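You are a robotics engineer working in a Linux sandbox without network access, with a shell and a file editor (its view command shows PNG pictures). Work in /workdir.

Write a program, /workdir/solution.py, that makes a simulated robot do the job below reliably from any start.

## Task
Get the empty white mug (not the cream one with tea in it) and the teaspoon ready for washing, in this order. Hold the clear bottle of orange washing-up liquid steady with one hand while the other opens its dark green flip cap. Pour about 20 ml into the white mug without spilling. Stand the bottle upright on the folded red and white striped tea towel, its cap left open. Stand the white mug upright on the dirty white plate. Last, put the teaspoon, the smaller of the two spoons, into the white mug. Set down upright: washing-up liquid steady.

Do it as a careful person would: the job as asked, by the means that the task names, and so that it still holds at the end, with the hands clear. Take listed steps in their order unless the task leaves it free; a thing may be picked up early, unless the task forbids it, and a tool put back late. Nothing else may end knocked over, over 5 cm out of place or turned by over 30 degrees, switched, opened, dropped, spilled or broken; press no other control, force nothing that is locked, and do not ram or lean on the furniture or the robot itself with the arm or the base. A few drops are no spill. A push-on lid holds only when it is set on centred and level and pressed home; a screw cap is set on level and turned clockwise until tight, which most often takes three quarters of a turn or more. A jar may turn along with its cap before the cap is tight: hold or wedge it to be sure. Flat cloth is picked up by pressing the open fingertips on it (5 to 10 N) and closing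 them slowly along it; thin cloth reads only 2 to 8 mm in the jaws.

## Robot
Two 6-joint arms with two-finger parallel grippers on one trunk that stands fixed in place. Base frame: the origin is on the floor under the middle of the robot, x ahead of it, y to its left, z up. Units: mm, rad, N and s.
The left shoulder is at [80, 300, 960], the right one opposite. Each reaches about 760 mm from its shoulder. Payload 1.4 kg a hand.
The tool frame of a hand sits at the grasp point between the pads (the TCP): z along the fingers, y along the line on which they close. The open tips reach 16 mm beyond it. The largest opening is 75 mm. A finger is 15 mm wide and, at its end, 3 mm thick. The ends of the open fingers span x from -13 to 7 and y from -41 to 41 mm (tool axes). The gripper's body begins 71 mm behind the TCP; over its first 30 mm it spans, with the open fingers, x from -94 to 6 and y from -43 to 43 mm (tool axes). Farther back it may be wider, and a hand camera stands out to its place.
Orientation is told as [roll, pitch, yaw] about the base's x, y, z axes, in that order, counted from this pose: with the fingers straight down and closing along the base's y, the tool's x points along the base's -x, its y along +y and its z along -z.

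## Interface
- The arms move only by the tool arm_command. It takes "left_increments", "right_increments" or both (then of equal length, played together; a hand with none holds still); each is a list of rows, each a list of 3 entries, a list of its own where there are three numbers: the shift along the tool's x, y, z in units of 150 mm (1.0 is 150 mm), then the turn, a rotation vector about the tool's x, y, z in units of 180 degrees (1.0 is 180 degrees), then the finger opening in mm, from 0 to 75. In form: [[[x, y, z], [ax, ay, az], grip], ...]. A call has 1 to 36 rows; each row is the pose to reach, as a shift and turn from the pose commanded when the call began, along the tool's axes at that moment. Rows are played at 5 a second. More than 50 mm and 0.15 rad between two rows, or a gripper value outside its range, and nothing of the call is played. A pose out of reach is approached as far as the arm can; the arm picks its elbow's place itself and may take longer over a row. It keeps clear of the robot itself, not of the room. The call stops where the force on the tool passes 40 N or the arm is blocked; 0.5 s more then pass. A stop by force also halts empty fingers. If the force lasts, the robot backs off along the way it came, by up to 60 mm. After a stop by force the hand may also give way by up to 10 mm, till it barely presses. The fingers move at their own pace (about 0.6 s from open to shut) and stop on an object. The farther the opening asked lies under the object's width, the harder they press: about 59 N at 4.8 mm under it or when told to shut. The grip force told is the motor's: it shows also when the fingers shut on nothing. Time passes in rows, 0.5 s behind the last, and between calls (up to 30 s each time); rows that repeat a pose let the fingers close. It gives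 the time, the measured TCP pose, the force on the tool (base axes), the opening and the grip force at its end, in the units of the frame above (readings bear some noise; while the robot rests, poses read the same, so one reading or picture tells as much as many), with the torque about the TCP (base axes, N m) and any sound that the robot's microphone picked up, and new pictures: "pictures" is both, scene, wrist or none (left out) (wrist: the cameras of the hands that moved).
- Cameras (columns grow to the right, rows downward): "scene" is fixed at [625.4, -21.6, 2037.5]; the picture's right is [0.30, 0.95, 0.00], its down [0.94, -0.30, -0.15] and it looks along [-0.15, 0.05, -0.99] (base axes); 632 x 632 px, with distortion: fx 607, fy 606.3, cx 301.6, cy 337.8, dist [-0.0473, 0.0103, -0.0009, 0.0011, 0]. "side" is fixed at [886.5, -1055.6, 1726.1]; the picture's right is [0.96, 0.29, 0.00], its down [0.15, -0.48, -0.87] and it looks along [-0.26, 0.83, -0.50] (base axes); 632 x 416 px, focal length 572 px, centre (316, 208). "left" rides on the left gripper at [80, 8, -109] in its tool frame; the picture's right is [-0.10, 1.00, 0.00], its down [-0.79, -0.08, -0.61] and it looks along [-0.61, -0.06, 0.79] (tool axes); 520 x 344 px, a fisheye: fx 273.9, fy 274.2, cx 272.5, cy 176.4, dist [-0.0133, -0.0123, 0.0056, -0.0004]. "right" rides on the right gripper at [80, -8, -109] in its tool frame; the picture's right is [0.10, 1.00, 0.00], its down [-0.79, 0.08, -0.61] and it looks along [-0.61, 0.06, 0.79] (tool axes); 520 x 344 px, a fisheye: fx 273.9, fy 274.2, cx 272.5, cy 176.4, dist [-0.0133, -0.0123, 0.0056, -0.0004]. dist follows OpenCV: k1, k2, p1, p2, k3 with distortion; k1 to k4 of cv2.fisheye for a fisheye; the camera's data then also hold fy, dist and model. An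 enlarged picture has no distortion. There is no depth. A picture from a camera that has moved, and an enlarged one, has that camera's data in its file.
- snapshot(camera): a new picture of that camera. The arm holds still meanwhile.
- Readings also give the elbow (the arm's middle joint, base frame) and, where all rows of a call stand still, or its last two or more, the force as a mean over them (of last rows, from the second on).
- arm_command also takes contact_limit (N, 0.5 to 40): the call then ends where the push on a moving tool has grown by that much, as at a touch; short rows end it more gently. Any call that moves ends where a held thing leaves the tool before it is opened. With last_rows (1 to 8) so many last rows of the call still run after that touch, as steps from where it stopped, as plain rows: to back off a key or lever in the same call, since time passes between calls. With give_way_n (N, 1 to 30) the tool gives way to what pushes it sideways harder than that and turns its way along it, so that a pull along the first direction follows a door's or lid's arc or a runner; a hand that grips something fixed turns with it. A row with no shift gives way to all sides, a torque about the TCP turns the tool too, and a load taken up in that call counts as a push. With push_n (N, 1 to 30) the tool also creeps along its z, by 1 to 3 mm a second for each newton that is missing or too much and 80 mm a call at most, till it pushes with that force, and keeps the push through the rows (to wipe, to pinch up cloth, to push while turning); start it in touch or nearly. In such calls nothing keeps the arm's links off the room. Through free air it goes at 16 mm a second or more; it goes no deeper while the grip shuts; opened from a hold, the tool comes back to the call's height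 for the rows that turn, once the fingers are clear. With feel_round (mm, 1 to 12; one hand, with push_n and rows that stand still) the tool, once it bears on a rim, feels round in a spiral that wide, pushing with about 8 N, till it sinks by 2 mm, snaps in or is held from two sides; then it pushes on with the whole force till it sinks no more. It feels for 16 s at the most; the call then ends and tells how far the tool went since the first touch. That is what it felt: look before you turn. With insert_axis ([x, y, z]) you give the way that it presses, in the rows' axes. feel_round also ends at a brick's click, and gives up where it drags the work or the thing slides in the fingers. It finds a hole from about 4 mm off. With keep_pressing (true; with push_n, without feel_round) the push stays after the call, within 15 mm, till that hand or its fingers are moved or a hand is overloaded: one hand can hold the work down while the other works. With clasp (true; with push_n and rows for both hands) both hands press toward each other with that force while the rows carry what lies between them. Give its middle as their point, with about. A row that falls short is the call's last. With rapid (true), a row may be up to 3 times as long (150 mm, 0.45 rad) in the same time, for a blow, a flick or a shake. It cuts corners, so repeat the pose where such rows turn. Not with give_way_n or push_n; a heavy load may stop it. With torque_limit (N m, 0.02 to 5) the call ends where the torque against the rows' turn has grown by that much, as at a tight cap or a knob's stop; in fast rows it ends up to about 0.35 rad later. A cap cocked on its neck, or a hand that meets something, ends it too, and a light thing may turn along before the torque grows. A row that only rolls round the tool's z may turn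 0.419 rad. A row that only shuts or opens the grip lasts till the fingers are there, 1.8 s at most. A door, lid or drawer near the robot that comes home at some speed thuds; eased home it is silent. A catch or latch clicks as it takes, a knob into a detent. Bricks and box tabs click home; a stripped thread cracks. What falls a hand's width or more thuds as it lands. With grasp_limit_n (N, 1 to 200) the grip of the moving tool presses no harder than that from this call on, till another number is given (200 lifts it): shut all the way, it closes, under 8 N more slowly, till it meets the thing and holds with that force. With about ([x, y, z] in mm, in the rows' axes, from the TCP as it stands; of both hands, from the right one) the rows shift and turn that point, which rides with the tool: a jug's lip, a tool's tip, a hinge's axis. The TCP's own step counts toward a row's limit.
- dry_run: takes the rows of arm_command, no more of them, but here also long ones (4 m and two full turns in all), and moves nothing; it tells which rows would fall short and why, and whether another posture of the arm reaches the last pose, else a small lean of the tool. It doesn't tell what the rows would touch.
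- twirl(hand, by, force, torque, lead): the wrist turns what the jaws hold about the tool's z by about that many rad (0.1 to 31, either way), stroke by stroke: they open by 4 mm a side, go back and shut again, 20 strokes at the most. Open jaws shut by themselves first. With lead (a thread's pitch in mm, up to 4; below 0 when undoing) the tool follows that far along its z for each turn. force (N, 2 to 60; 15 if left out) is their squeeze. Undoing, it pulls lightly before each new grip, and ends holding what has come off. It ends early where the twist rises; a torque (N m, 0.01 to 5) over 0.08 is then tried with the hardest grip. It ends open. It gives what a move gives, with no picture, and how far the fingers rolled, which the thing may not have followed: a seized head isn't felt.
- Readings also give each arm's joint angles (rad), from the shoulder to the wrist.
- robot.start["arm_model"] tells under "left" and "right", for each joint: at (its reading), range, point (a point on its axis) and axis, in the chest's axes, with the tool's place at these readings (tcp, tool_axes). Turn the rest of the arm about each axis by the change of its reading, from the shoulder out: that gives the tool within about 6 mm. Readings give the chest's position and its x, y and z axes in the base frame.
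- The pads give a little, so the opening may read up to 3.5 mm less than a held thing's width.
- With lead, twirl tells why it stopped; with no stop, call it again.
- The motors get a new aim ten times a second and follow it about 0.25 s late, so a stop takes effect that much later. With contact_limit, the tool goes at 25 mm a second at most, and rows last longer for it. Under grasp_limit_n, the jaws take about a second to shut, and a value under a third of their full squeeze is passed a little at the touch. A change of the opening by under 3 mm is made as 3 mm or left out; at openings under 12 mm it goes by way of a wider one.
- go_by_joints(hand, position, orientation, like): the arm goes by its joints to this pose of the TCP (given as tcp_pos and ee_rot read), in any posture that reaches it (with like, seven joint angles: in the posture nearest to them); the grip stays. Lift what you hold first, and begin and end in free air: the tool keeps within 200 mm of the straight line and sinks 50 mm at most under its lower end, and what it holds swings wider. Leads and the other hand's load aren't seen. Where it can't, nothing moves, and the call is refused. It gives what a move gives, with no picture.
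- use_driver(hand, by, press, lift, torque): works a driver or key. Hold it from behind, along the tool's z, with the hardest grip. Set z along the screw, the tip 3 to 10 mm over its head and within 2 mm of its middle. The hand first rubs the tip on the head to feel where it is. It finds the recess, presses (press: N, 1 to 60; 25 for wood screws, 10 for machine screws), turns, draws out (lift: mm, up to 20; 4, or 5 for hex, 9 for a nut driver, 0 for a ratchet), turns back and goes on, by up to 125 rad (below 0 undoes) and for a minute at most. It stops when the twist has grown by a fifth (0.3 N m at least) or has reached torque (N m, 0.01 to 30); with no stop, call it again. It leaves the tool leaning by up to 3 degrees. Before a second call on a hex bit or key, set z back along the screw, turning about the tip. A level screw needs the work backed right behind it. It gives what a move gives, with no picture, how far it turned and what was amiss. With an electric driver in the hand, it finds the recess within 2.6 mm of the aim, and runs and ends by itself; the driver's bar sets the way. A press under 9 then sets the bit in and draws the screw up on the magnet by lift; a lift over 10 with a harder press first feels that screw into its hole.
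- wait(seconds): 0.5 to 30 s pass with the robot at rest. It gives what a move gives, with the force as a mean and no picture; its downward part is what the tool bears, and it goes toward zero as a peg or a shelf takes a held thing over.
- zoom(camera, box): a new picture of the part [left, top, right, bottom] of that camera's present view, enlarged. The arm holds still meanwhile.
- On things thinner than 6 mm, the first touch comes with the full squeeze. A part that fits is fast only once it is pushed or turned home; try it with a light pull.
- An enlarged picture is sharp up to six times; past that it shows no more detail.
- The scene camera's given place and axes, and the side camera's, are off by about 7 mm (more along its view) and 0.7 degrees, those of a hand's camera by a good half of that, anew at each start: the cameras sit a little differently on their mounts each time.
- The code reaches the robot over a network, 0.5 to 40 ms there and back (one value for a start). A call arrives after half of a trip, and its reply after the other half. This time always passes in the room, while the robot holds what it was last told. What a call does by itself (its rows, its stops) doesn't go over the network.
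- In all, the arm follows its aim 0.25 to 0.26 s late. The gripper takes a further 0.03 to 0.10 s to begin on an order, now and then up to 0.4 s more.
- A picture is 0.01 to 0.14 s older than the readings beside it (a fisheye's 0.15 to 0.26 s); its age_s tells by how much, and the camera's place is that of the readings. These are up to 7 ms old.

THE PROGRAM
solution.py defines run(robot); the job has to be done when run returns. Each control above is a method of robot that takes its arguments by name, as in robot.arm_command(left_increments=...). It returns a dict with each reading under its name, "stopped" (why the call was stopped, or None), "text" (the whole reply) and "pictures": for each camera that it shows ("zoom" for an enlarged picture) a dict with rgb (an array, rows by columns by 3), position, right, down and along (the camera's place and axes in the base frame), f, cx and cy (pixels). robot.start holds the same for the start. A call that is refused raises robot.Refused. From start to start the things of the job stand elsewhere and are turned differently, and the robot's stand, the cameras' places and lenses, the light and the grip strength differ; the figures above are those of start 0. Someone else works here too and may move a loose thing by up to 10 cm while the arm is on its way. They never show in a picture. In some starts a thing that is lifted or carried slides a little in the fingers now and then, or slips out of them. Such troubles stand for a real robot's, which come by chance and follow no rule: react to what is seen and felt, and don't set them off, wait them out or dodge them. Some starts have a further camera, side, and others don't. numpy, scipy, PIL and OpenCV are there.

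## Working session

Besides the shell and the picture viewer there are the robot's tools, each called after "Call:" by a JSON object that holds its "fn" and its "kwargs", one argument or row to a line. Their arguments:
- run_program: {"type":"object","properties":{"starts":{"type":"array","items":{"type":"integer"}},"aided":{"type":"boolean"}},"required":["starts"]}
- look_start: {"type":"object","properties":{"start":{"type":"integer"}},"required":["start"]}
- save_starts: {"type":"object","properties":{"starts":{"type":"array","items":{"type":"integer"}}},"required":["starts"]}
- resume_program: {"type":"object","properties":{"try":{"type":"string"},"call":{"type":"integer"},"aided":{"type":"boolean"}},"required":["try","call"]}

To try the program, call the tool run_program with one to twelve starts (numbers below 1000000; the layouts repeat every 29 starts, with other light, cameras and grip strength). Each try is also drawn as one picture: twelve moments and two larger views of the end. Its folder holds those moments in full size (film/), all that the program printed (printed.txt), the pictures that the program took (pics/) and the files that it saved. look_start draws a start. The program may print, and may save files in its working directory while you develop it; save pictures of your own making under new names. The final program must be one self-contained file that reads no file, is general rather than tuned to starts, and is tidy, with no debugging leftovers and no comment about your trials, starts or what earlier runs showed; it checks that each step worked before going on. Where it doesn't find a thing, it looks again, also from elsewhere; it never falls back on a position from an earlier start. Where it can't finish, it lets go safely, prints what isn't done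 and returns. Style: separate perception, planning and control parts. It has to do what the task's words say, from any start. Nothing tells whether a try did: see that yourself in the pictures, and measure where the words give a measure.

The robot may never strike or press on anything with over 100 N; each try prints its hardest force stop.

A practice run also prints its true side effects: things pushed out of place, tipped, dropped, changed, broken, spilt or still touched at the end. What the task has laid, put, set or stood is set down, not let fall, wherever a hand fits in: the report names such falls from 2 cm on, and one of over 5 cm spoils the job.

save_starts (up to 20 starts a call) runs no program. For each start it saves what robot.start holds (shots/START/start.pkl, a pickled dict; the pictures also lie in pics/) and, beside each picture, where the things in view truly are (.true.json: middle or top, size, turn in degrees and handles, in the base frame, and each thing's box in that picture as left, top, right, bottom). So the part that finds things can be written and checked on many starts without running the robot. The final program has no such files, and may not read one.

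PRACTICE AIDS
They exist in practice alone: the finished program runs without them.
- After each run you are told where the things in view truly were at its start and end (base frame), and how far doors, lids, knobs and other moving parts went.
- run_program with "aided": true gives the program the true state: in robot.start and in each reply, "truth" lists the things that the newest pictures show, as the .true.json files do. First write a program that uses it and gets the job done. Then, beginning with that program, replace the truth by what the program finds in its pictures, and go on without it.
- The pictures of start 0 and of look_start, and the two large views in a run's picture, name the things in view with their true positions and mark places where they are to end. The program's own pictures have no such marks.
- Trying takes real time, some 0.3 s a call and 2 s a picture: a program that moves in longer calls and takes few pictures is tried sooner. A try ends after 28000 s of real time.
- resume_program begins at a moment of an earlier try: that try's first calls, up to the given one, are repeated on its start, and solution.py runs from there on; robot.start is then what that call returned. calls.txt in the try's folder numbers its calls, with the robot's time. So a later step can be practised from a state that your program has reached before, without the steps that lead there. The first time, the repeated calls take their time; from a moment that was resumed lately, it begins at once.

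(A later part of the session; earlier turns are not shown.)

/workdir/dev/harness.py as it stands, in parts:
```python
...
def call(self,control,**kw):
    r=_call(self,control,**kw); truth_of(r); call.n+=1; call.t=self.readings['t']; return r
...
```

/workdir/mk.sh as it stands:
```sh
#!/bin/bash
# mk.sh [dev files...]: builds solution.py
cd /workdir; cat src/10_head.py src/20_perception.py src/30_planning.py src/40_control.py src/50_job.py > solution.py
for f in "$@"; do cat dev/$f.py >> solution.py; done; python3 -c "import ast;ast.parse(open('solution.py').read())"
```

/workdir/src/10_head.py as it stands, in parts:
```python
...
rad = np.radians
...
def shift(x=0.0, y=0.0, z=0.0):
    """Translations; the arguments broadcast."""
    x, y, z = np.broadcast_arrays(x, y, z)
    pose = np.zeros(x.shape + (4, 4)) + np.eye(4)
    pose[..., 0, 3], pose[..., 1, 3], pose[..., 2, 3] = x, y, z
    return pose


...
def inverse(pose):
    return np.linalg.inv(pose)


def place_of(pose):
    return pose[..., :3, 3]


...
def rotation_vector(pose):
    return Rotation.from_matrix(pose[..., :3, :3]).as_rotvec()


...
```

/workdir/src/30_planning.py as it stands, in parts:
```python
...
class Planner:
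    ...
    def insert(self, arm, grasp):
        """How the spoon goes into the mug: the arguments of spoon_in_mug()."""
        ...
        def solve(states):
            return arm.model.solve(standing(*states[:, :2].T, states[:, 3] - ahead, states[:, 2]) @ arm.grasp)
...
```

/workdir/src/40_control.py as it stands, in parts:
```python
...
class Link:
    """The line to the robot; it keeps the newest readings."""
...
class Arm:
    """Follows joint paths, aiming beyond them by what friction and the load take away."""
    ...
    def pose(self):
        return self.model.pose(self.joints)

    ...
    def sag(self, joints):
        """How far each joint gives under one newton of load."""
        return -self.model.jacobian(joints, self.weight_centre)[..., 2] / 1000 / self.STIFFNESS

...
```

Call:
{"fn": "run_program", "kwargs": {
  "starts": [0,2,3,5,6,9],
  "aided": true
}}

```text
start 0: the program ran to its end; ended at 117 s after 76 calls; force stops 0; side effects: spilled 21 ml or g; washing up liquid is still touched; something was spilt; picture: runs/039_start0/film.png
truly, at the start (base frame, mm): washing-up liquid bottle middle [597.0, 171.0, 1007.0], turned -101.0 degrees; flip lid middle [596.0, 171.0, 1118.0], turned to -0.0 degrees (shut 0.0, open 150.0); mug middle [479.0, 218.0, 947.0], turned 23.0 degrees; folded tea towel middle [761.0, 1.0, 908.0], turned 43.0 degrees; side plate middle [517.0, -78.0, 910.0], turned 10.0 degrees; teaspoon middle [453.0, -276.0, 907.0], turned -167.0 degrees; cutlery drawer middle [609.0, 150.0, 754.0], slid to 0.0 (shut 0.0, open 400.0); tumbler middle [600.0, -570.0, 946.0], turned -90.0 degrees; food cupboard door middle [424.0, -351.0, 503.0], turned to 0.0 degrees (shut 0.0, open 100.0); utensil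 drawer middle [608.0, 150.0, 600.0], slid to 0.0 (shut 0.0, open 400.0); mug middle [740.0, -370.0, 947.0], turned -125.0 degrees
truly, at the end (base frame, mm): washing-up liquid bottle middle [627.0, 31.0, 1038.0], turned -141.0 degrees; flip lid middle [646.0, 10.0, 1150.0], turned to 145.3 degrees (shut 0.0, open 150.0); mug middle [479.0, 218.0, 947.0], turned 23.0 degrees; folded tea towel middle [761.0, 1.0, 908.0], turned 43.0 degrees; side plate middle [517.0, -78.0, 910.0], turned 10.0 degrees; teaspoon middle [453.0, -276.0, 907.0], turned -167.0 degrees; cereal bowl middle [815.0, 215.0, 934.0], turned -90.0 degrees; mug middle [780.0, -210.0, 947.0], turned -70.0 degrees; spoon middle [755.0, 335.0, 909.0], turned -16.0 degrees; teapot lid middle [1031.0, 96.0, 1029.0], turned -78.0 degrees; teapot middle [1030.0, 100.0, 959.0], turned -78.0 degrees; mug middle [740.0, -370.0, 947.0], turned -125.0 degrees
truly, parts that move: flip lid turns from 0 (shut) to 150 (open) degrees: -0 at the start, -0 to 145.3 on the way, 145.3 at the end; cutlery drawer slides from 0 (shut) to 400 (open) mm: 0 at the start, 0 to 0 on the way, 0 at the end; food cupboard door turns from 0 (shut) to 100 (open) degrees: 0 at the start, 0 to 0 on the way, 0 at the end; utensil drawer slides from 0 (shut) to 400 (open) mm: 0 at the start, 0 to 0 on the way, 0 at the end
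[5 9s] note plate (530,-81,899,0) 0.79  
[5 9s] note towel (774,0,900,45) 0.94  
[6 9s] note bottle (608,169,899,-100) 0.72 lid 0 [ 597  171 1007] y-101.0 t0
[7 9s] note mug (474,208,900,24) 0.83  [479 218 947] y23.0 t0
[8 9s] tint 0.04 n132
[9 9s] note spoon (468,-280,899,-167) 0.64  [ 453 -276  907] y-167.0 t0
[30 43s] gripped right bottle  y70 p0 gap 45.6 miss [ 0.6 -1.5  0.9]
[31 46s] lifted bottle w 3.1 z 931.0 gap 45.6
[41 58s] set bottle (538,82,900,-83) miss [ 2.5  1.5 -1.7]
[45 62s] sight left bottle 0.38 [-5.4 -1.4 -0.4] [-0.1  0.6 -0.2] sd [5.7 5.2 5.1] chi 1
[54 71s] shut 28.9
[61 89s] note bottle (534,81,900,-84) 0.52 lid 145 [ 524   86 1007] y-86.0 t1
[62 93s] lifted bottle w 3.2 z 931.0 gap 45.6
[67 100s] confirm mug 96 0.77/0.78
[71 110s] BEAT rows 15 dt 3.60 tilt before 71.8 after 72.0
[76 117s] cpu 8

start 2: the program ran to its end; ended at 124 s after 81 calls; force stops 0; side effects: spilled 19 ml or g; washing up liquid is still touched; something was spilt; picture: runs/039_start2/film.png
truly, at the start (base frame, mm): washing-up liquid bottle middle [455.0, 171.0, 1007.0], turned 75.0 degrees; flip lid middle [456.0, 171.0, 1118.0], turned to -0.0 degrees (shut 0.0, open 150.0); mug middle [612.0, 261.0, 947.0], turned 20.0 degrees; folded tea towel middle [720.0, 70.0, 908.0], turned -90.0 degrees; side plate middle [530.0, -70.0, 910.0], turned -90.0 degrees; teaspoon middle [550.0, -269.0, 907.0], turned 155.0 degrees; cutlery drawer middle [609.0, 200.0, 754.0], slid to 0.0 (shut 0.0, open 400.0); tumbler middle [600.0, -520.0, 946.0], turned -90.0 degrees; food cupboard door middle [424.0, -301.0, 503.0], turned to 0.0 degrees (shut 0.0, open 100.0); utensil drawer middle [608.0, 200.0, 600.0], slid to 0.0 (shut 0.0, open 400.0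); mug middle [740.0, -320.0, 947.0], turned -125.0 degrees
truly, at the end (base frame, mm): washing-up liquid bottle middle [354.0, 224.0, 1036.0], turned 93.0 degrees; flip lid middle [325.0, 226.0, 1149.0], turned to 139.1 degrees (shut 0.0, open 150.0); mug middle [612.0, 261.0, 947.0], turned 20.0 degrees; folded tea towel middle [720.0, 70.0, 908.0], turned -90.0 degrees; side plate middle [530.0, -70.0, 910.0], turned -90.0 degrees; teaspoon middle [550.0, -269.0, 907.0], turned 155.0 degrees; cutlery drawer middle [609.0, 200.0, 754.0], slid to 0.0 (shut 0.0, open 400.0)
truly, parts that move: flip lid turns from 0 (shut) to 150 (open) degrees: -0 at the start, -0 to 139.1 on the way, 139.1 at the end; cutlery drawer slides from 0 (shut) to 400 (open) mm: 0 at the start, 0 to 0 on the way, 0 at the end; food cupboard door turns from 0 (shut) to 100 (open) degrees: 0 at the start, 0 to 0 on the way, 0 at the end; utensil drawer slides from 0 (shut) to 400 (open) mm: 0 at the start, 0 to 0 on the way, 0 at the end
[5 9s] note plate (536,-64,899,0) 0.80  
[5 9s] note towel (724,76,900,0) 0.94  
[6 9s] note bottle (458,176,899,75) 0.71 lid 0 [ 455  171 1007] y75.0 t0
[7 9s] note mug (597,262,900,20) 0.75  [612 261 947] y20.0 t0
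[8 9s] tint 0.04 n102
[9 9s] note spoon (557,-263,899,156) 0.63  [ 550 -269  907] y155.0 t0
[32 46s] gripped right bottle  y75 p0 gap 45.5 miss [-0.3 -1.5 -0.2]
[37 53s] lifted bottle w 2.4 z 935.0 gap 45.5
[43 61s] set bottle (502,112,900,92) miss [-1.3  1.5  2.6]
[56 75s] shut 28.9
[63 93s] note bottle (499,112,900,87) 0.43 lid 145 [ 497  107 1007] y89.0 t1
[66 99s] lifted bottle w 2.9 z 934.0 gap 45.5
[71 105s] confirm mug 96 0.77/0.77
[76 117s] BEAT rows 15 dt 3.60 tilt before 71.3 after 72.7
[81 124s] cpu 8

start 3: the program ran to its end; ended at 178 s after 126 calls; force stops 0; side effects: spilled 21 ml or g; washing up liquid is still touched; something was spilt; picture: runs/039_start3/film.png
truly, at the start (base frame, mm): washing-up liquid bottle middle [468.0, 137.0, 1007.0], turned 148.0 degrees; flip lid middle [469.0, 138.0, 1118.0], turned to -0.0 degrees (shut 0.0, open 150.0); mug middle [460.0, 298.0, 947.0], turned -115.0 degrees; folded tea towel middle [785.0, 105.0, 908.0], turned -155.0 degrees; side plate middle [561.0, -38.0, 910.0], turned -2.0 degrees; teaspoon middle [537.0, -188.0, 907.0], turned -11.0 degrees; cutlery drawer middle [609.0, 250.0, 754.0], slid to 0.0 (shut 0.0, open 400.0); tumbler middle [600.0, -470.0, 946.0], turned -90.0 degrees; food cupboard door middle [424.0, -251.0, 503.0], turned to 0.0 degrees (shut 0.0, open 100.0); utensil drawer middle [608.0, 250.0, 600.0], slid to 0.0 (shut 0.0, open 400.0); mug middle [740.0, -270.0, 947.0], turned -125.0 degrees
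truly, at the end (base frame, mm): washing-up liquid bottle middle [367.0, 90.0, 1046.0], turned 160.0 degrees; flip lid middle [356.0, 63.0, 1157.0], turned to 150.0 degrees (shut 0.0, open 150.0); mug middle [460.0, 298.0, 947.0], turned -115.0 degrees; folded tea towel middle [785.0, 105.0, 908.0], turned -155.0 degrees; side plate middle [561.0, -38.0, 910.0], turned -2.0 degrees; teaspoon middle [537.0, -188.0, 907.0], turned -11.0 degrees; tumbler middle [600.0, -470.0, 946.0], turned -90.0 degrees; cutlery drawer middle [609.0, 250.0, 754.0], slid to 0.0 (shut 0.0, open 400.0)
truly, parts that move: flip lid turns from 0 (shut) to 150 (open) degrees: -0 at the start, -0 to 150 on the way, 150 at the end; cutlery drawer slides from 0 (shut) to 400 (open) mm: 0 at the start, 0 to 0 on the way, 0 at the end; food cupboard door turns from 0 (shut) to 100 (open) degrees: 0 at the start, 0 to 0 on the way, 0 at the end; utensil drawer slides from 0 (shut) to 400 (open) mm: 0 at the start, 0 to 0 on the way, 0 at the end; kettle switch turns from 0 (shut) to 14 (open) degrees: 0 at the start, 0 to 0 on the way, 0 at the end
[5 9s] note plate (571,-34,899,0) 0.76  
[5 9s] note towel (798,110,900,25) 0.96  
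[6 9s] note bottle (477,142,900,149) 0.69 lid 0 [ 468  137 1007] y148.0 t0
[7 9s] note mug (478,325,900,-116) 0.58  [460 298 947] y-115.0 t0
[8 9s] tint 0.06 n104
[9 9s] note spoon (549,-188,900,-12) 0.68  [ 537 -188  907] y-11.0 t0
[30 42s] gripped left bottle  y-30 p0 gap 45.3 miss [ 1.5 -0.2 -0.5]
[33 47s] lifted bottle w 2.9 z 935.0 gap 45.3
[40 56s] set bottle (460,136,900,117) miss [ 1.9 -0.9 -2.4]
[54 71s] TROUBLE the fingers missed the lid
Looking again, as the fingers missed the lid.
[62 85s] note bottle (461,127,899,114) 0.65 lid 0 [ 453  123 1007] y115.0 t0
[87 115s] gripped left bottle  y-56 p0 gap 45.9 miss [-2.1 -0.5  0.6]
[105 133s] shut 28.8
[112 152s] note bottle (461,127,899,118) 0.61 lid 145 [ 453  122 1007] y118.0 t0
[113 156s] lifted bottle w 3.1 z 935.0 gap 45.6
[118 161s] confirm mug 96 0.75/0.75
[121 171s] BEAT rows 15 dt 3.50 tilt before 71.9 after 72.4
[126 178s] cpu 13

start 5: the program ran to its end; ended at 184 s after 131 calls; force stops 0; side effects: spilled 21 ml or g; washing up liquid is still touched; something was spilt; picture: runs/039_start5/film.png
truly, at the start (base frame, mm): washing-up liquid bottle middle [555.0, 126.0, 1007.0], turned 39.0 degrees; flip lid middle [556.0, 125.0, 1118.0], turned to -0.0 degrees (shut 0.0, open 150.0); mug middle [548.0, 338.0, 947.0], turned 152.0 degrees; folded tea towel middle [738.0, 23.0, 908.0], turned 120.0 degrees; side plate middle [485.0, -186.0, 910.0], turned 89.0 degrees; teaspoon middle [564.0, -403.0, 907.0], turned 14.0 degrees; cutlery drawer middle [609.0, 150.0, 754.0], slid to 0.0 (shut 0.0, open 400.0); tumbler middle [600.0, -570.0, 946.0], turned -90.0 degrees; food cupboard door middle [424.0, -351.0, 503.0], turned to 0.0 degrees (shut 0.0, open 100.0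); utensil drawer middle [608.0, 150.0, 600.0], slid to 0.0 (shut 0.0, open 400.0); mug middle [740.0, -370.0, 947.0], turned -125.0 degrees
truly, at the end (base frame, mm): washing-up liquid bottle middle [321.0, 327.0, 1034.0], turned 88.0 degrees; flip lid middle [295.0, 330.0, 1146.0], turned to 150.0 degrees (shut 0.0, open 150.0); mug middle [548.0, 338.0, 947.0], turned 152.0 degrees; folded tea towel middle [738.0, 23.0, 908.0], turned 120.0 degrees; side plate middle [485.0, -186.0, 910.0], turned 89.0 degrees; teaspoon middle [564.0, -403.0, 907.0], turned 14.0 degrees
truly, parts that move: flip lid turns from 0 (shut) to 150 (open) degrees: -0 at the start, -0 to 150 on the way, 150 at the end; cutlery drawer slides from 0 (shut) to 400 (open) mm: 0 at the start, 0 to 0 on the way, 0 at the end; food cupboard door turns from 0 (shut) to 100 (open) degrees: 0 at the start, 0 to 0 on the way, 0 at the end; utensil drawer slides from 0 (shut) to 400 (open) mm: 0 at the start, 0 to 0 on the way, 0 at the end
[5 9s] note plate (479,-172,899,0) 0.82  
[5 9s] note towel (728,36,900,29) 0.92  
[6 9s] note bottle (545,136,899,39) 0.75 lid 0 [ 555  126 1007] y39.0 t0
[7 9s] note mug (551,340,899,152) 0.89  [548 338 947] y152.0 t0
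[8 9s] tint 0.06 n95
[9 9s] note spoon (560,-386,899,14) 0.61  [ 564 -403  907] y14.0 t0
[30 42s] gripped right bottle  y38 p0 gap 45.4 miss [ 0.7 -1.3  0. ]
[33 48s] lifted bottle w 2.7 z 936.0 gap 45.4
[41 59s] set bottle (496,136,900,96) miss [ 2.7  2.8 -1.3]
[57 75s] TROUBLE the fingers missed the lid
Looking again, as the fingers missed the lid.
[66 89s] note bottle (491,144,900,99) 0.59 lid 0 [ 501  135 1007] y99.0 t0
[91 119s] gripped right bottle  y89 p0 gap 45.8 miss [-0.2  0.8  0.3]
[106 134s] shut 28.2
[113 152s] note bottle (493,147,899,95) 0.51 lid 145 [ 502  137 1007] y95.0 t0
[116 158s] lifted bottle w 2.6 z 935.0 gap 45.8
[121 165s] confirm mug 96 0.75/0.75
[126 177s] BEAT rows 15 dt 3.80 tilt before 72.2 after 72.7
[131 184s] cpu 15

start 6: the program ran to its end; ended at 168 s after 114 calls; force stops 0; side effects: spilled 20 ml or g; washing up liquid is still touched; something was spilt; picture: runs/039_start6/film.png
truly, at the start (base frame, mm): washing-up liquid bottle middle [481.0, 16.0, 1007.0], turned -10.0 degrees; flip lid middle [481.0, 15.0, 1118.0], turned to -0.0 degrees (shut 0.0, open 150.0); mug middle [514.0, 175.0, 947.0], turned 33.0 degrees; folded tea towel middle [749.0, -61.0, 908.0], turned 126.0 degrees; side plate middle [468.0, -175.0, 910.0], turned 6.0 degrees; teaspoon middle [492.0, -377.0, 907.0], turned -160.0 degrees; cutlery drawer middle [559.0, 100.0, 754.0], slid to 0.0 (shut 0.0, open 400.0); food cupboard door middle [374.0, -401.0, 503.0], turned to 0.0 degrees (shut 0.0, open 100.0); tumbler middle [550.0, -620.0, 946.0], turned -90.0 degrees; mug middle [690.0, -420.0, 947.0], turned -125.0 degrees; utensil drawer middle [558.0, 100.0, 600.0], slid to 0.0 (shut 0.0, open 400.0); mug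 middle [730.0, -260.0, 947.0], turned -70.0 degrees; spoon middle [705.0, 285.0, 909.0], turned -16.0 degrees; fork middle [725.0, 375.0, 911.0], turned 18.0 degrees
truly, at the end (base frame, mm): washing-up liquid bottle middle [256.0, 99.0, 1043.0], turned 103.0 degrees; flip lid middle [227.0, 93.0, 1154.0], turned to 150.0 degrees (shut 0.0, open 150.0); mug middle [514.0, 175.0, 947.0], turned 33.0 degrees; folded tea towel middle [749.0, -61.0, 908.0], turned 126.0 degrees; side plate middle [468.0, -175.0, 910.0], turned 6.0 degrees; teaspoon middle [492.0, -377.0, 907.0], turned -160.0 degrees; cutlery drawer middle [559.0, 100.0, 754.0], slid to 0.0 (shut 0.0, open 400.0)
truly, parts that move: flip lid turns from 0 (shut) to 150 (open) degrees: -0 at the start, -0 to 150 on the way, 150 at the end; cutlery drawer slides from 0 (shut) to 400 (open) mm: 0 at the start, 0 to 0 on the way, 0 at the end; food cupboard door turns from 0 (shut) to 100 (open) degrees: 0 at the start, 0 to 0 on the way, 0 at the end; utensil drawer slides from 0 (shut) to 400 (open) mm: 0 at the start, 0 to 0 on the way, 0 at the end
[5 9s] note plate (474,-176,899,0) 0.77  
[5 9s] note towel (754,-60,900,35) 0.95  
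[6 9s] note bottle (485,15,899,-11) 0.71 lid 0 [ 481   16 1007] y-10.0 t0
[7 9s] note mug (501,165,899,32) 0.79  [514 175 947] y33.0 t0
[8 9s] tint 0.06 n41
[9 9s] note spoon (499,-380,900,-158) 0.67  [ 492 -377  907] y-160.0 t0
[33 44s] gripped left bottle  y-11 p0 gap 45.5 miss [ 2.6  0.1 -0.8]
[36 50s] lifted bottle w 2.4 z 933.0 gap 45.5
[44 60s] set bottle (394,34,900,-66) miss [ 5.1 -2.  -2.6]
[48 66s] sight right bottle 0.33 [ 1.7  6.6 -6.9] [-0.6  0.6  0.4] sd [6.  4.6 4.8] chi 3
[60 77s] shut 28.7
[67 95s] note bottle (387,36,899,-62) 0.47 lid 145 [ 390   36 1008] y-65.0 t3
[69 101s] lifted bottle w 2.5 z 933.0 gap 45.5
[77 112s] set bottle (490,40,900,1) miss [ 6.8 -1.6 -2.8]
[82 119s] note bottle (495,35,899,2) 0.57 lid 145 [ 492   37 1007] y2.0 t0
[98 137s] gripped right bottle  y3 p0 gap 45.5 miss [-0.2 -0.4  0.8]
[101 142s] lifted bottle w 2.5 z 935.0 gap 45.5
[106 151s] confirm mug 96 0.78/0.74
[109 161s] BEAT rows 15 dt 3.70 tilt before 71.2 after 72.8
[114 168s] cpu 13

start 9: the program ran to its end; ended at 72 s after 48 calls; force stops 0; side effects: washing up liquid is still touched; picture: runs/039_start9/film.png
truly, at the start (base frame, mm): washing-up liquid bottle middle [500.0, 98.0, 1007.0], turned 26.0 degrees; flip lid middle [501.0, 97.0, 1118.0], turned to -0.0 degrees (shut 0.0, open 150.0); mug middle [531.0, 391.0, 947.0], turned 112.0 degrees; folded tea towel middle [770.0, 70.0, 908.0], turned -90.0 degrees; side plate middle [580.0, -70.0, 910.0], turned -90.0 degrees; teaspoon middle [502.0, -249.0, 907.0], turned 150.0 degrees; cutlery drawer middle [659.0, 200.0, 754.0], slid to 0.0 (shut 0.0, open 400.0); tumbler middle [650.0, -520.0, 946.0], turned -90.0 degrees; food cupboard door middle [474.0, -301.0,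 503.0], turned to 0.0 degrees (shut 0.0, open 100.0); utensil drawer middle [658.0, 200.0, 600.0], slid to 0.0 (shut 0.0, open 400.0); mug middle [790.0, -320.0, 947.0], turned -125.0 degrees; spoon middle [805.0, 385.0, 909.0], turned -16.0 degrees
truly, at the end (base frame, mm): washing-up liquid bottle middle [521.0, 82.0, 1009.0], turned 28.0 degrees; flip lid middle [527.0, 87.0, 1120.0], turned to -0.0 degrees (shut 0.0, open 150.0); mug middle [531.0, 391.0, 947.0], turned 112.0 degrees; folded tea towel middle [770.0, 70.0, 908.0], turned -90.0 degrees; side plate middle [580.0, -70.0, 910.0], turned -90.0 degrees; teaspoon middle [502.0, -249.0, 907.0], turned 150.0 degrees; cutlery drawer middle [659.0, 200.0, 754.0], slid to 0.0 (shut 0.0, open 400.0); mug middle [830.0, -160.0, 947.0], turned -70.0 degrees; cereal bowl middle [865.0, 265.0, 934.0], turned -90.0 degrees
truly, parts that move: flip lid turns from 0 (shut) to 150 (open) degrees: -0 at the start, -0 to -0 on the way, -0 at the end; cutlery drawer slides from 0 (shut) to 400 (open) mm: 0 at the start, 0 to 0 on the way, 0 at the end; food cupboard door turns from 0 (shut) to 100 (open) degrees: 0 at the start, 0 to 0 on the way, 0 at the end; utensil drawer slides from 0 (shut) to 400 (open) mm: 0 at the start, 0 to 0 on the way, 0 at the end
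 now the measured one
Looking again, as the right arm stopped: stopped in row 13 (right hand): the arm was blocked; the commanded pose is now the measured one.
[34 51s] TROUBLE the right arm stopped: stopped in row 3 (right hand): the arm was blocked; the commanded pose is now the measured one
Looking again, as the right arm stopped: stopped in row 3 (right hand): the arm was blocked; the commanded pose is now the measured one.
[36 54s] TROUBLE the right arm stopped: stopped in row 4 (right hand): the arm was blocked; the commanded pose is now the measured one
Looking again, as the right arm stopped: stopped in row 4 (right hand): the arm was blocked; the commanded pose is now the measured one.
[38 57s] TROUBLE the right arm stopped: stopped in row 4 (right hand): the arm was blocked; the commanded pose is now the measured one
Looking again, as the right arm stopped: stopped in row 4 (right hand): the arm was blocked; the commanded pose is now the measured one.
[40 60s] TROUBLE the right arm stopped: stopped in row 4 (right hand): the arm was blocked; the commanded pose is now the measured one
Looking again, as the right arm stopped: stopped in row 4 (right hand): the arm was blocked; the commanded pose is now the measured one.
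[42 63s] TROUBLE the right arm stopped: stopped in row 4 (right hand): the arm was blocked; the commanded pose is now the measured one
Looking again, as the right arm stopped: stopped in row 4 (right hand): the arm was blocked; the commanded pose is now the measured one.
[44 66s] TROUBLE the right arm stopped: stopped in row 4 (right hand): the arm was blocked; the commanded pose is now the measured one
Looking again, as the right arm stopped: stopped in row 4 (right hand): the arm was blocked; the commanded pose is now the measured one.
[46 69s] TROUBLE the right arm stopped: stopped in row 4 (right hand): the arm was blocked; the commanded pose is now the measured one
Looking again, as the right arm stopped: stopped in row 4 (right hand): the arm was blocked; the commanded pose is now the measured one.
[48 72s] TROUBLE the right arm stopped: stopped in row 4 (right hand): the arm was blocked; the commanded pose is now the measured one
The hands could not be cleared, as the right arm stopped: stopped in row 4 (right hand): the arm was blocked; the commanded pose is now the measured one.
Not done: open the cap; pour into the mug; stand the bottle on the towel; stand the mug on the plate; put the teaspoon into the mug
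[48 72s] cpu 7
```

```bash
cd /workdir && sed -n 10,32p runs/039_start9/trace.txt | cut -c1-420 | sed 's/<open_cap<run[^ ]*//; s/  */ /g; s/the commanded pose is now the measured one//'; sed -n 1,14p runs/039_start9/printed.txt
```

```text
19 31.8 r 13 go<look_at<grip<hold at [ 396.3 55.6 1110. ] y31 p19 lag [3.1 5.1 0.4] [ 0.1 0.9 -0.5 -1.1 0.2 0.4] q [ 52 2 98 9 109 7] w 0.0 b [-0.1 0.3 -0.2 0.1 0.3 -0. ] F [-2.2 -3.3 -2.4] gap 75.0 
22 35.0 r 7 go<grip<hold<open_cap at [ 431.2 77.6 1076.8] y24 p-5 lag [2.1 2.2 0.9] [-0. 0.6 -0.8 -0. -0.1 -0.2] q [ 54 13 119 -49 120 -2] w 0.0 b [-0.1 0.4 -0.2 -0.2 0. 0. ] F [-2.7 -3.6 0.7] gap 75.0 
25 37.3 r 3 glide<settle<grip at [ 426.3 74.5 1071.6] y23 p-4 lag [-3.1 -1.1 1.8] [ 0.3 -0.7 0.5 0. 0.4 0.3] q [ 55 12 120 -48 121 -1] w 0.0 b [ 0. 0.2 -0.2 0.1 0.2 0.1] F [ 2.6 3.3 -0.1] gap 75.0 
26 38.1 r 1 glide<settle<grip at [ 424.5 75.4 1074.8] y23 p-5 lag [-2.1 -0.7 4.3] [ 0.1 -0.5 0.5 -1. -0.1 -0.3] q [ 55 12 120 -48 121 -1] w 0.0 b [ 0.1 0. -0.1 -0.2 0.1 0. ] F [3.7 4.8 0.1] gap 75.0 
27 40.0 r 7 glide<grip<hold at [ 467.8 93.6 1078.4] y23 p-5 lag [ 4. 0.5 -3.7] [-0.3 0.8 -0.9 0.8 0.1 -0. ] q [ 52 20 109 -46 118 -2] w 0.0 b [-0. 0. -0. -0.4 0.2 0. ] F [-3.6 -3. -1.2] gap 75.0 
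30 42.4 r 3 glide<settle<grip at [ 468.4 92.7 1075.2] y22 p-5 lag [ 1.8 3.4 -1.8] [ 0. 0.7 -0.9 0.5 -0.1 0.4] q [ 52 20 109 -46 120 0] w 0.0 b [-0. 0.1 -0.2 -0. 0.3 0.2] F [-4.6 -5.6 -0.1] gap 75.0 
31 43.9 r 3 fingers<grip<hold at [ 468.4 94. 1075.8] y22 p-5 lag [ 1.7 2.1 -2.4] [-0.1 0.7 -0.5 -0. -0.1 0.2] q [ 52 20 108 -45 120 0] w 0.0 b [-0.1 0.2 -0.3 -0. -0.1 0.1] F [-1.5 -2.6 0.1] gap 45.4 
32 47.6 r 13 glide<lift<lift<carry at [ 468.4 93.4 1082.4] y23 p0 lag [-0.2 -5.2 85.1] [-0.2 -3.2 -2.3 -9.3 0.3 -0.3] q [ 52 18 104 -33 118 0] w 2.9 b [-0.1 0.2 -0.3 -0. -0.1 0.1] F [-0.2 0.2 -0.9] gap 45.4 stopped in row 13 (right hand): the arm was blocked;  bottle@[ 495 92 1010] y27.0 t6
33 49.1 r 4 carry<set_down<clear_hands<run at [ 492.7 82.1 1102.3] y22 p-4 lag [ 0.9 -2.6 57.6] [-0.3 -2. -3.1 -3.4 -0.1 0.1] q [ 48 19 103 -38 116 -1] w 2.9 b [-0.1 0.2 -0.3 -0. -0.1 0.1] F [-4.5 -4.1 -5. ] gap 45.4 bottle@[ 523 86 1031] y27.0 t1
34 50.7 r 3 glide<settle<set_down at [ 491.9 79.4 1080.8] y22 p0 lag [-0.8 -4.6 93.3] [-0.1 -3.5 -3.8 -7.2 0.6 0.3] q [ 48 19 104 -34 116 0] w 3.0 b [-0.1 0.1 -0.5 0. 0.1 0.3] F [-0.2 0.1 0. ] gap 45.4 stopped in row 3 (right hand): the arm was blocked;  bottle@[ 520 79 1009] y26.0 t5
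35 51.9 r 3 carry<set_down<clear_hands<run at [ 492.5 81.6 1091.9] y22 p-3 lag [-2.5 0.8 72.6] [ 0.2 -2.5 -3.6 -5. -0. 0.2] q [ 48 19 103 -37 116 -1] w 3.0 b [-0.1 0.1 -0.5 0. 0.1 0.3] F [-1.7 0.2 -5.4] gap 45.4 bottle@[ 523 82 1020] y26.0 t3
36 53.8 r 4 glide<settle<set_down at [ 492.2 81.2 1080. ] y22 p0 lag [ -6.2 -5. 112.6] [ 0.3 -4.4 -4. -9.7 0.6 0.3] q [ 48 20 103 -34 116 0] w 3.7 b [-0. 0. -0.6 -0.4 0.2 0.4] F [-0.4 -0.3 -0.6] gap 45.4 stopped in row 4 (right hand): the arm was blocked;  bottle@[ 520 80 1009] y26.0 t5
37 55.0 r 3 carry<set_down<clear_hands<run at [ 492.9 81. 1090. ] y23 p-3 lag [-1.4 -3.5 88.9] [ 0. -3. -4.5 -5.8 0.7 0.3] q [ 48 19 104 -37 115 -1] w 3.7 b [-0. 0. -0.6 -0.4 0.2 0.4] F [-6.9 -6.6 -4.6] gap 45.4 bottle@[ 521 82 1011] y29.0 t3
38 56.9 r 4 glide<settle<set_down at [ 491.2 82. 1086.2] y22 p-2 lag [ -7.5 -7.7 121.1] [ 0.2 -4.7 -5. -9. 0.8 0.4] q [ 48 19 103 -36 116 0] w 4.3 b [ 0.1 -0.1 -0.9 -0.5 0.6 0.5] F [-1.4 -1.3 -1.9] gap 45.4 stopped in row 4 (right hand): the arm was blocked;  bottle@[ 521 80 1009] y28.0 t4
39 58.1 r 3 carry<set_down<clear_hands<run at [ 493.6 82.4 1087.1] y22 p-2 lag [ -4.1 -6.4 106.6] [-0.1 -4.2 -4.8 -6.8 0.2 0.5] q [ 48 20 103 -37 116 -1] w 4.3 b [ 0.1 -0.1 -0.9 -0.5 0.6 0.5] F [-4.1 -5.3 -2.5] gap 45.4 bottle@[ 523 83 1008] y28.0 t3
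40 59.9 r 4 glide<settle<set_down at [ 493.1 84.6 1084.8] y22 p-2 lag [-10.5 -15.2 139.7] [ -0.1 -6.3 -4.9 -10.1 0.6 0.5] q [ 48 20 103 -36 115 0] w 4.9 b [ 0.1 -0.4 -1. -0.7 0.6 0.7] F [-1.7 -1.2 -1.1] gap 45.4 stopped in row 4 (right hand): the arm was blocked;  bottle@[ 522 84 1009] y28.0 t3
41 61.2 r 3 carry<set_down<clear_hands<run at [ 493.3 81.1 1087.7] y22 p-1 lag [ -9.1 -13.4 132.4] [ 0.1 -5.6 -4.9 -9.8 1.2 0.5] q [ 48 19 103 -35 116 -1] w 4.9 b [ 0.1 -0.4 -1. -0.7 0.6 0.7] F [-4.8 -4.8 -6.2] gap 45.4 bottle@[ 520 82 1009] y28.0 t4
42 63.0 r 4 glide<settle<set_down at [ 492.1 83.2 1086.7] y22 p-1 lag [-16.2 -16.5 157.5] [ 0.4 -6.5 -4.9 -14.2 1. 0.6] q [ 48 20 102 -34 116 0] w 6.0 b [ 0.2 -0.4 -0.7 -1.6 0.7 0.8] F [-0.7 -0.8 -1.3] gap 45.4 stopped in row 4 (right hand): the arm was blocked;  bottle@[ 521 81 1009] y28.0 t4
43 64.2 r 3 carry<set_down<clear_hands<run at [ 493.1 83.7 1087.2] y22 p-2 lag [-10.9 -14.5 143.8] [ 0.1 -5.8 -5.4 -11.2 0.9 0.5] q [ 48 20 103 -36 115 -1] w 6.0 b [ 0.2 -0.4 -0.7 -1.6 0.7 0.8] F [-4.3 -4.6 -5. ] gap 45.4 bottle@[ 521 84 1009] y29.0 t4
44 66.1 r 4 glide<settle<set_down at [ 494. 83.3 1086.9] y22 p-1 lag [-19.5 -26. 175.3] [ 0.1 -7.9 -5.3 -14.9 1.3 0.7] q [ 48 20 102 -35 116 -1] w 6.9 b [ 0.3 -0.6 -0.6 -2.2 1. 0.8] F [-1.1 -0.7 -1.4] gap 45.4 stopped in row 4 (right hand): the arm was blocked;  bottle@[ 522 82 1009] y28.0 t4
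45 67.3 r 3 carry<set_down<clear_hands<run at [ 494.4 81.4 1086.6] y22 p-2 lag [-15.8 -18.7 162.4] [ 0.2 -6.8 -6.4 -11.6 1.3 1.2] q [ 48 20 103 -37 116 -1] w 6.9 b [ 0.3 -0.6 -0.6 -2.2 1. 0.8] F [-6.3 -5.9 -4.7] gap 45.4 bottle@[ 523 82 1008] y28.0 t3
46 69.2 r 4 glide<settle<set_down at [ 493.4 84.6 1086.2] y22 p-1 lag [-26.9 -27.9 192.2] [ 0.5 -8.9 -5.8 -15.9 1.2 0.5] q [ 48 20 102 -35 116 0] w 7.5 b [ 0.4 -1. -0.8 -2.3 1. 0.8] F [-0.3 -0.9 0.1] gap 45.4 stopped in row 4 (right hand): the arm was blocked;  bottle@[ 522 83 1009] y28.0 t4
47 70.4 r 3 carry<set_down<clear_hands<give_up at [ 493.1 83.6 1091. ] y22 p-2 lag [-23.4 -27.8 184. ] [ 0.2 -8.3 -6. -14.5 1.2 0.5] q [ 48 20 103 -35 115 -1] w 7.5 b [ 0.4 -1. -0.8 -2.3 1. 0.8] F [-3.5 -3.4 -5.4] gap 45.4 bottle@[ 521 83 1012] y28.0 t4
[5 9s] note plate (592,-86,899,0) 0.84  
[5 9s] note towel (782,54,900,0) 0.96  
[6 9s] note bottle (510,85,899,24) 0.58 lid 0 [ 500   98 1007] y26.0 t0
[7 9s] note mug (549,362,899,114) 0.67  [531 391 947] y112.0 t0
[8 9s] tint 0.03 n139
[9 9s] note spoon (510,-266,899,149) 0.65  [ 502 -249  907] y150.0 t0
[16 24s] sight right plate 0.85 [ 0.  22.6 28.7] [ 0.8 -6.8  6.7] sd [17.4 18.8 16.6] chi 14
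[31 44s] gripped right bottle  y22 p0 gap 45.4 miss [ 0.4  0.4 -0.9]
[32 48s] TROUBLE the right arm stopped: stopped in row 13 (right hand): the arm was blocked; the commanded pose is now the measured one
Looking again, as the right arm stopped: stopped in row 13 (right hand): the arm was blocked; the commanded pose is now the measured one.
[34 51s] TROUBLE the right arm stopped: stopped in row 3 (right hand): the arm was blocked; the commanded pose is now the measured one
Looking again, as the right arm stopped: stopped in row 3 (right hand): the arm was blocked; the commanded pose is now the measured one.
[36 54s] TROUBLE the right arm stopped: stopped in row 4 (right hand): the arm was blocked; the commanded pose is now the measured one
Looking again, as the right arm stopped: stopped in row 4 (right hand): the arm was blocked; the commanded pose is now the measured one.
```

View /workdir/runs/039_start9/film.png

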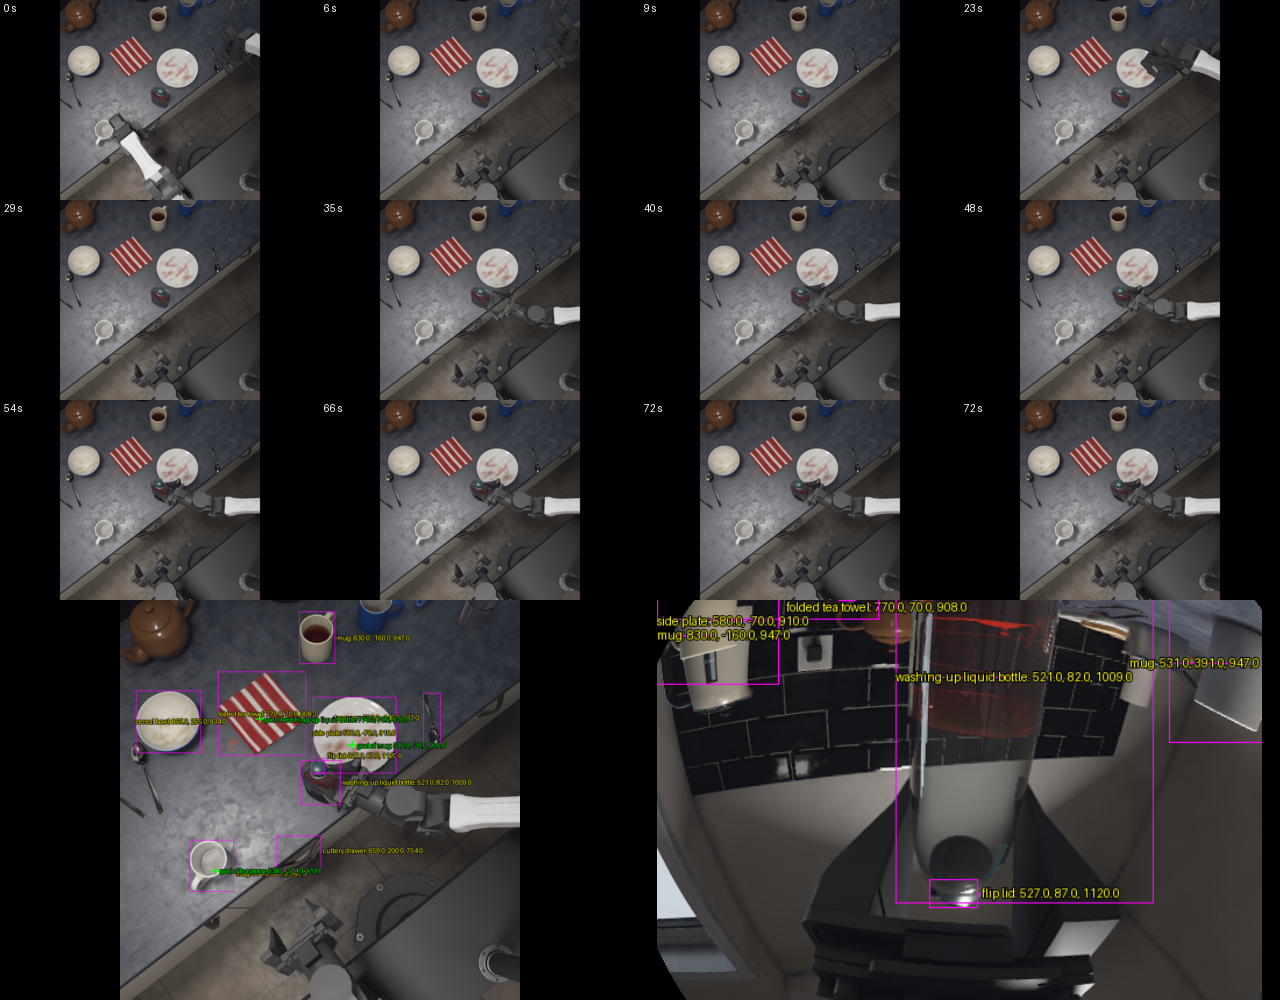

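```bash
cd /workdir && cat > dev/b1.py <<'EOF'

np.set_printoptions(precision=1,suppress=True,linewidth=200)
def run(robot):
    link=Link(robot); arm=Arm(link,'right'); arm.aim=arm.joints+rad([-0.1,.7,-.5,0,-.1,.2]); arm.opening=0.
    q0=arm.joints; p0=arm.pose; arm.weight_centre=np.array([79.,0,4])
    def show(tag,r=None):
        R=link.readings; print(tag,'z %.1f'%arm.pose[2,3],'lag',place_of(arm.nominal.pose(arm.aim)-arm.pose),np.degrees(arm.aim-arm.joints),'F',np.array(R['right_force']),R['stopped'],[ (t['centre'],t.get('tilt')) for t in R.get('truth',[]) if 'bottle' in t['name']])
    def send(aims,**o):
        rows=[[(place_of(m)/150).tolist(),(rotation_vector(m)/np.pi).tolist(),0.] for m in inverse(arm.nominal.pose(arm.aim))@arm.nominal.pose(aims)]
        r=link.call('arm_command',right_increments=rows,**o); arm.aim=aims[-1]; return r
    print('model vs reading',place_of(arm.pose)-link.readings['right_tcp_pos'])
    goal=arm.model.solve(shift(z=32)@p0)[0]; goal=goal-2.9*arm.sag(goal); a0=arm.aim
    for k in range(1,23):
        r=send(np.array([a0+(goal-a0)*k/16]),pictures='scene' if k%4==0 else 'none'); show(k)
        if r['stopped']:
            print(r['text']); link.call('wait',seconds=2); show('after wait'); break
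    r=send(np.array([arm.aim]*3)); show('still')
    P=arm.nominal.pose(goal); 
    R=link.readings; print(R['right_ee_rot'], Rotation.from_matrix(arm.pose[:3,:3]@np.diag([-1,1,-1])).as_euler('xyz'))
    e=Rotation.from_matrix(P[:3,:3]@np.diag([-1,1,-1])).as_euler('xyz')
    try:
        r=link.call('go_by_joints',hand='right',position=place_of(P).tolist(),orientation=e.tolist(),like=np.insert(goal,2,0).tolist()); arm.aim=goal; print(r['text']); show('gbj')
    except Trouble as t: print(t)
    link.call('wait',seconds=2); show('wait')
    for k in range(3):
        r=send(np.array([arm.aim]*3),pictures='scene'); show('still')
EOF
./mk.sh b1
```

```text
(no output)
```

Call:
{"fn": "resume_program", "kwargs": {
  "try": "039_start9",
  "call": 31,
  "aided": true
}}

```text
start 9: the program ran to its end; ended at 63 s after 17 calls; force stops 0; side effects: washing up liquid is still touched; picture: runs/040_start9/film.png
truly, at the start (base frame, mm): washing-up liquid bottle middle [500.0, 98.0, 1007.0], turned 26.0 degrees; flip lid middle [501.0, 97.0, 1118.0], turned to -0.0 degrees (shut 0.0, open 150.0); mug middle [531.0, 391.0, 947.0], turned 112.0 degrees; folded tea towel middle [770.0, 70.0, 908.0], turned -90.0 degrees; side plate middle [580.0, -70.0, 910.0], turned -90.0 degrees; teaspoon middle [502.0, -249.0, 907.0], turned 150.0 degrees; cutlery drawer middle [659.0, 200.0, 754.0], slid to 0.0 (shut 0.0, open 400.0); tumbler middle [650.0, -520.0, 946.0], turned -90.0 degrees; food cupboard door middle [474.0, -301.0, 503.0], turned to 0.0 degrees (shut 0.0, open 100.0); utensil drawer middle [658.0, 200.0, 600.0], slid to 0.0 (shut 0.0, open 400.0); mug middle [790.0, -320.0, 947.0], turned -125.0 degrees; spoon middle [805.0,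 385.0, 909.0], turned -16.0 degrees
truly, at the end (base frame, mm): washing-up liquid bottle middle [496.0, 91.0, 1009.0], turned 26.0 degrees; flip lid middle [505.0, 96.0, 1120.0], turned to -0.0 degrees (shut 0.0, open 150.0); mug middle [531.0, 391.0, 947.0], turned 112.0 degrees; folded tea towel middle [770.0, 70.0, 908.0], turned -90.0 degrees; side plate middle [580.0, -70.0, 910.0], turned -90.0 degrees; teaspoon middle [502.0, -249.0, 907.0], turned 150.0 degrees; cutlery drawer middle [659.0, 200.0, 754.0], slid to 0.0 (shut 0.0, open 400.0); mug middle [830.0, -160.0, 947.0], turned -70.0 degrees; cereal bowl middle [865.0, 265.0, 934.0], turned -90.0 degrees
truly, parts that move: flip lid turns from 0 (shut) to 150 (open) degrees: -0 at the start, -0 to -0 on the way, -0 at the end; cutlery drawer slides from 0 (shut) to 400 (open) mm: 0 at the start, 0 to 0 on the way, 0 at the end; food cupboard door turns from 0 (shut) to 100 (open) degrees: 0 at the start, 0 to 0 on the way, 0 at the end; utensil drawer slides from 0 (shut) to 400 (open) mm: 0 at the start, 0 to 0 on the way, 0 at the end
: 75.0
left_gripper_force: 0.0
left_joint angles: [-0.005, -0.703, 0.0, 1.908, 0.747, 1.566, -0.005]
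left_elbow: [-91.1, 298.9, 1160.9]
right_tcp_pos: [469.3, 95.4, 1077.5]
right_ee_rot: [2.707, -1.517, -2.316]
right_force: [-1.3, -1.8, -0.2]
right_wrist_torque: [0.07, -0.04, -0.01]
right_opening: 45.4
right_gripper_force: 54.4
right_joint angles: [0.915, 0.351, 0.0, 1.862, -0.7, 2.094, -0.005]
right_elbow: [128.1, -211.8, 1207.8]
right joints allow a turn about the tool's z of: [1.92, -1.92]
chest position: [0.1, -0.1, 960.0]
chest axes: [[1.0, 0.0, 0.0], [0.0, 1.0, 0.0], [0.0, 0.0, 1.0]]
stops so far: 1
stopped in row 1 (right hand): the arm was blocked; the commanded pose is now the measured one
after wait z 1078.1 lag [-0.8 -1.  49.3] [ 0.  -2.3 -1.8 -3.5 -0.  -0.3] F [-0.4 -0.8  0.2] None [([500.0, 96.0, 1008.0], 2)]
still z 1078.1 lag [-0.8 -1.  49.3] [ 0.  -2.3 -1.8 -3.5 -0.  -0.3] F [ 0.  -0.4  0. ] None [([500.0, 96.0, 1008.0], 2)]
[2.712, -1.517, -2.321] [ 2.7 -1.5 -2.3]
t: 56.4
left_tcp_pos: [323.2, 300.0, 1174.8]
left_ee_rot: [0.007, -1.188, -0.01]
left_force: [0.0, 1.5, 0.0]
left_wrist_torque: [-0.02, -0.01, 0.0]
left_opening: 75.0
left_gripper_force: 0.1
left_joint angles: [-0.003, -0.703, 0.0, 1.908, 0.747, 1.564, -0.005]
left_elbow: [-91.1, 298.9, 1160.9]
right_tcp_pos: [469.3, 95.0, 1104.0]
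right_ee_rot: [2.754, -1.485, -2.363]
right_force: [2.0, 2.7, -7.5]
right_wrist_torque: [0.1, -0.07, -0.02]
right_opening: 45.4
right_gripper_force: 55.2
right_joint angles: [0.915, 0.321, 0.0, 1.822, -0.663, 2.094, -0.014]
right_elbow: [122.9, -218.2, 1210.1]
chest position: [0.2, 0.0, 960.0]
chest axes: [[1.0, 0.0, -0.0001], [0.0, 1.0, -0.0001], [0.0001, 0.0001, 1.0]]
stops so far: 1
gbj z 1104.4 lag [-3.6 -3.4 55.8] [ 0.1 -2.7 -1.6 -4.5 -0.   0.2] F [ 2.   2.7 -7.5] None [([501.0, 97.0, 1031.0], 1)]
wait z 1107.0 lag [-3.5 -3.3 53.2] [ 0.1 -2.5 -1.5 -4.5 -0.   0.2] F [ 0.5  0.4 -6.6] None [([501.0, 97.0, 1033.0], 1)]
still z 1080.5 lag [-2.2 -2.  79.7] [ 0.1 -3.2 -2.2 -8.4 -0.  -0.2] F [ 0.3 -0.7 -1.1] stopped in row 3 (right hand): the arm was blocked; the commanded pose is now the measured one [([496.0, 91.0, 1009.0], 5)]
still z 1078.5 lag [-1.8 -2.  81.7] [ 0.1 -3.2 -2.3 -8.7  0.  -0.4] F [-0.6 -0.3 -0.1] stopped in row 3 (right hand): the arm was blocked; the commanded pose is now the measured one [([496.0, 91.0, 1009.0], 5)]
still z 1078.5 lag [-1.8 -2.  81.7] [ 0.1 -3.2 -2.3 -8.7  0.  -0.4] F [ 0.3 -1.1  0.2] None [([496.0, 91.0, 1009.0], 5)]
```

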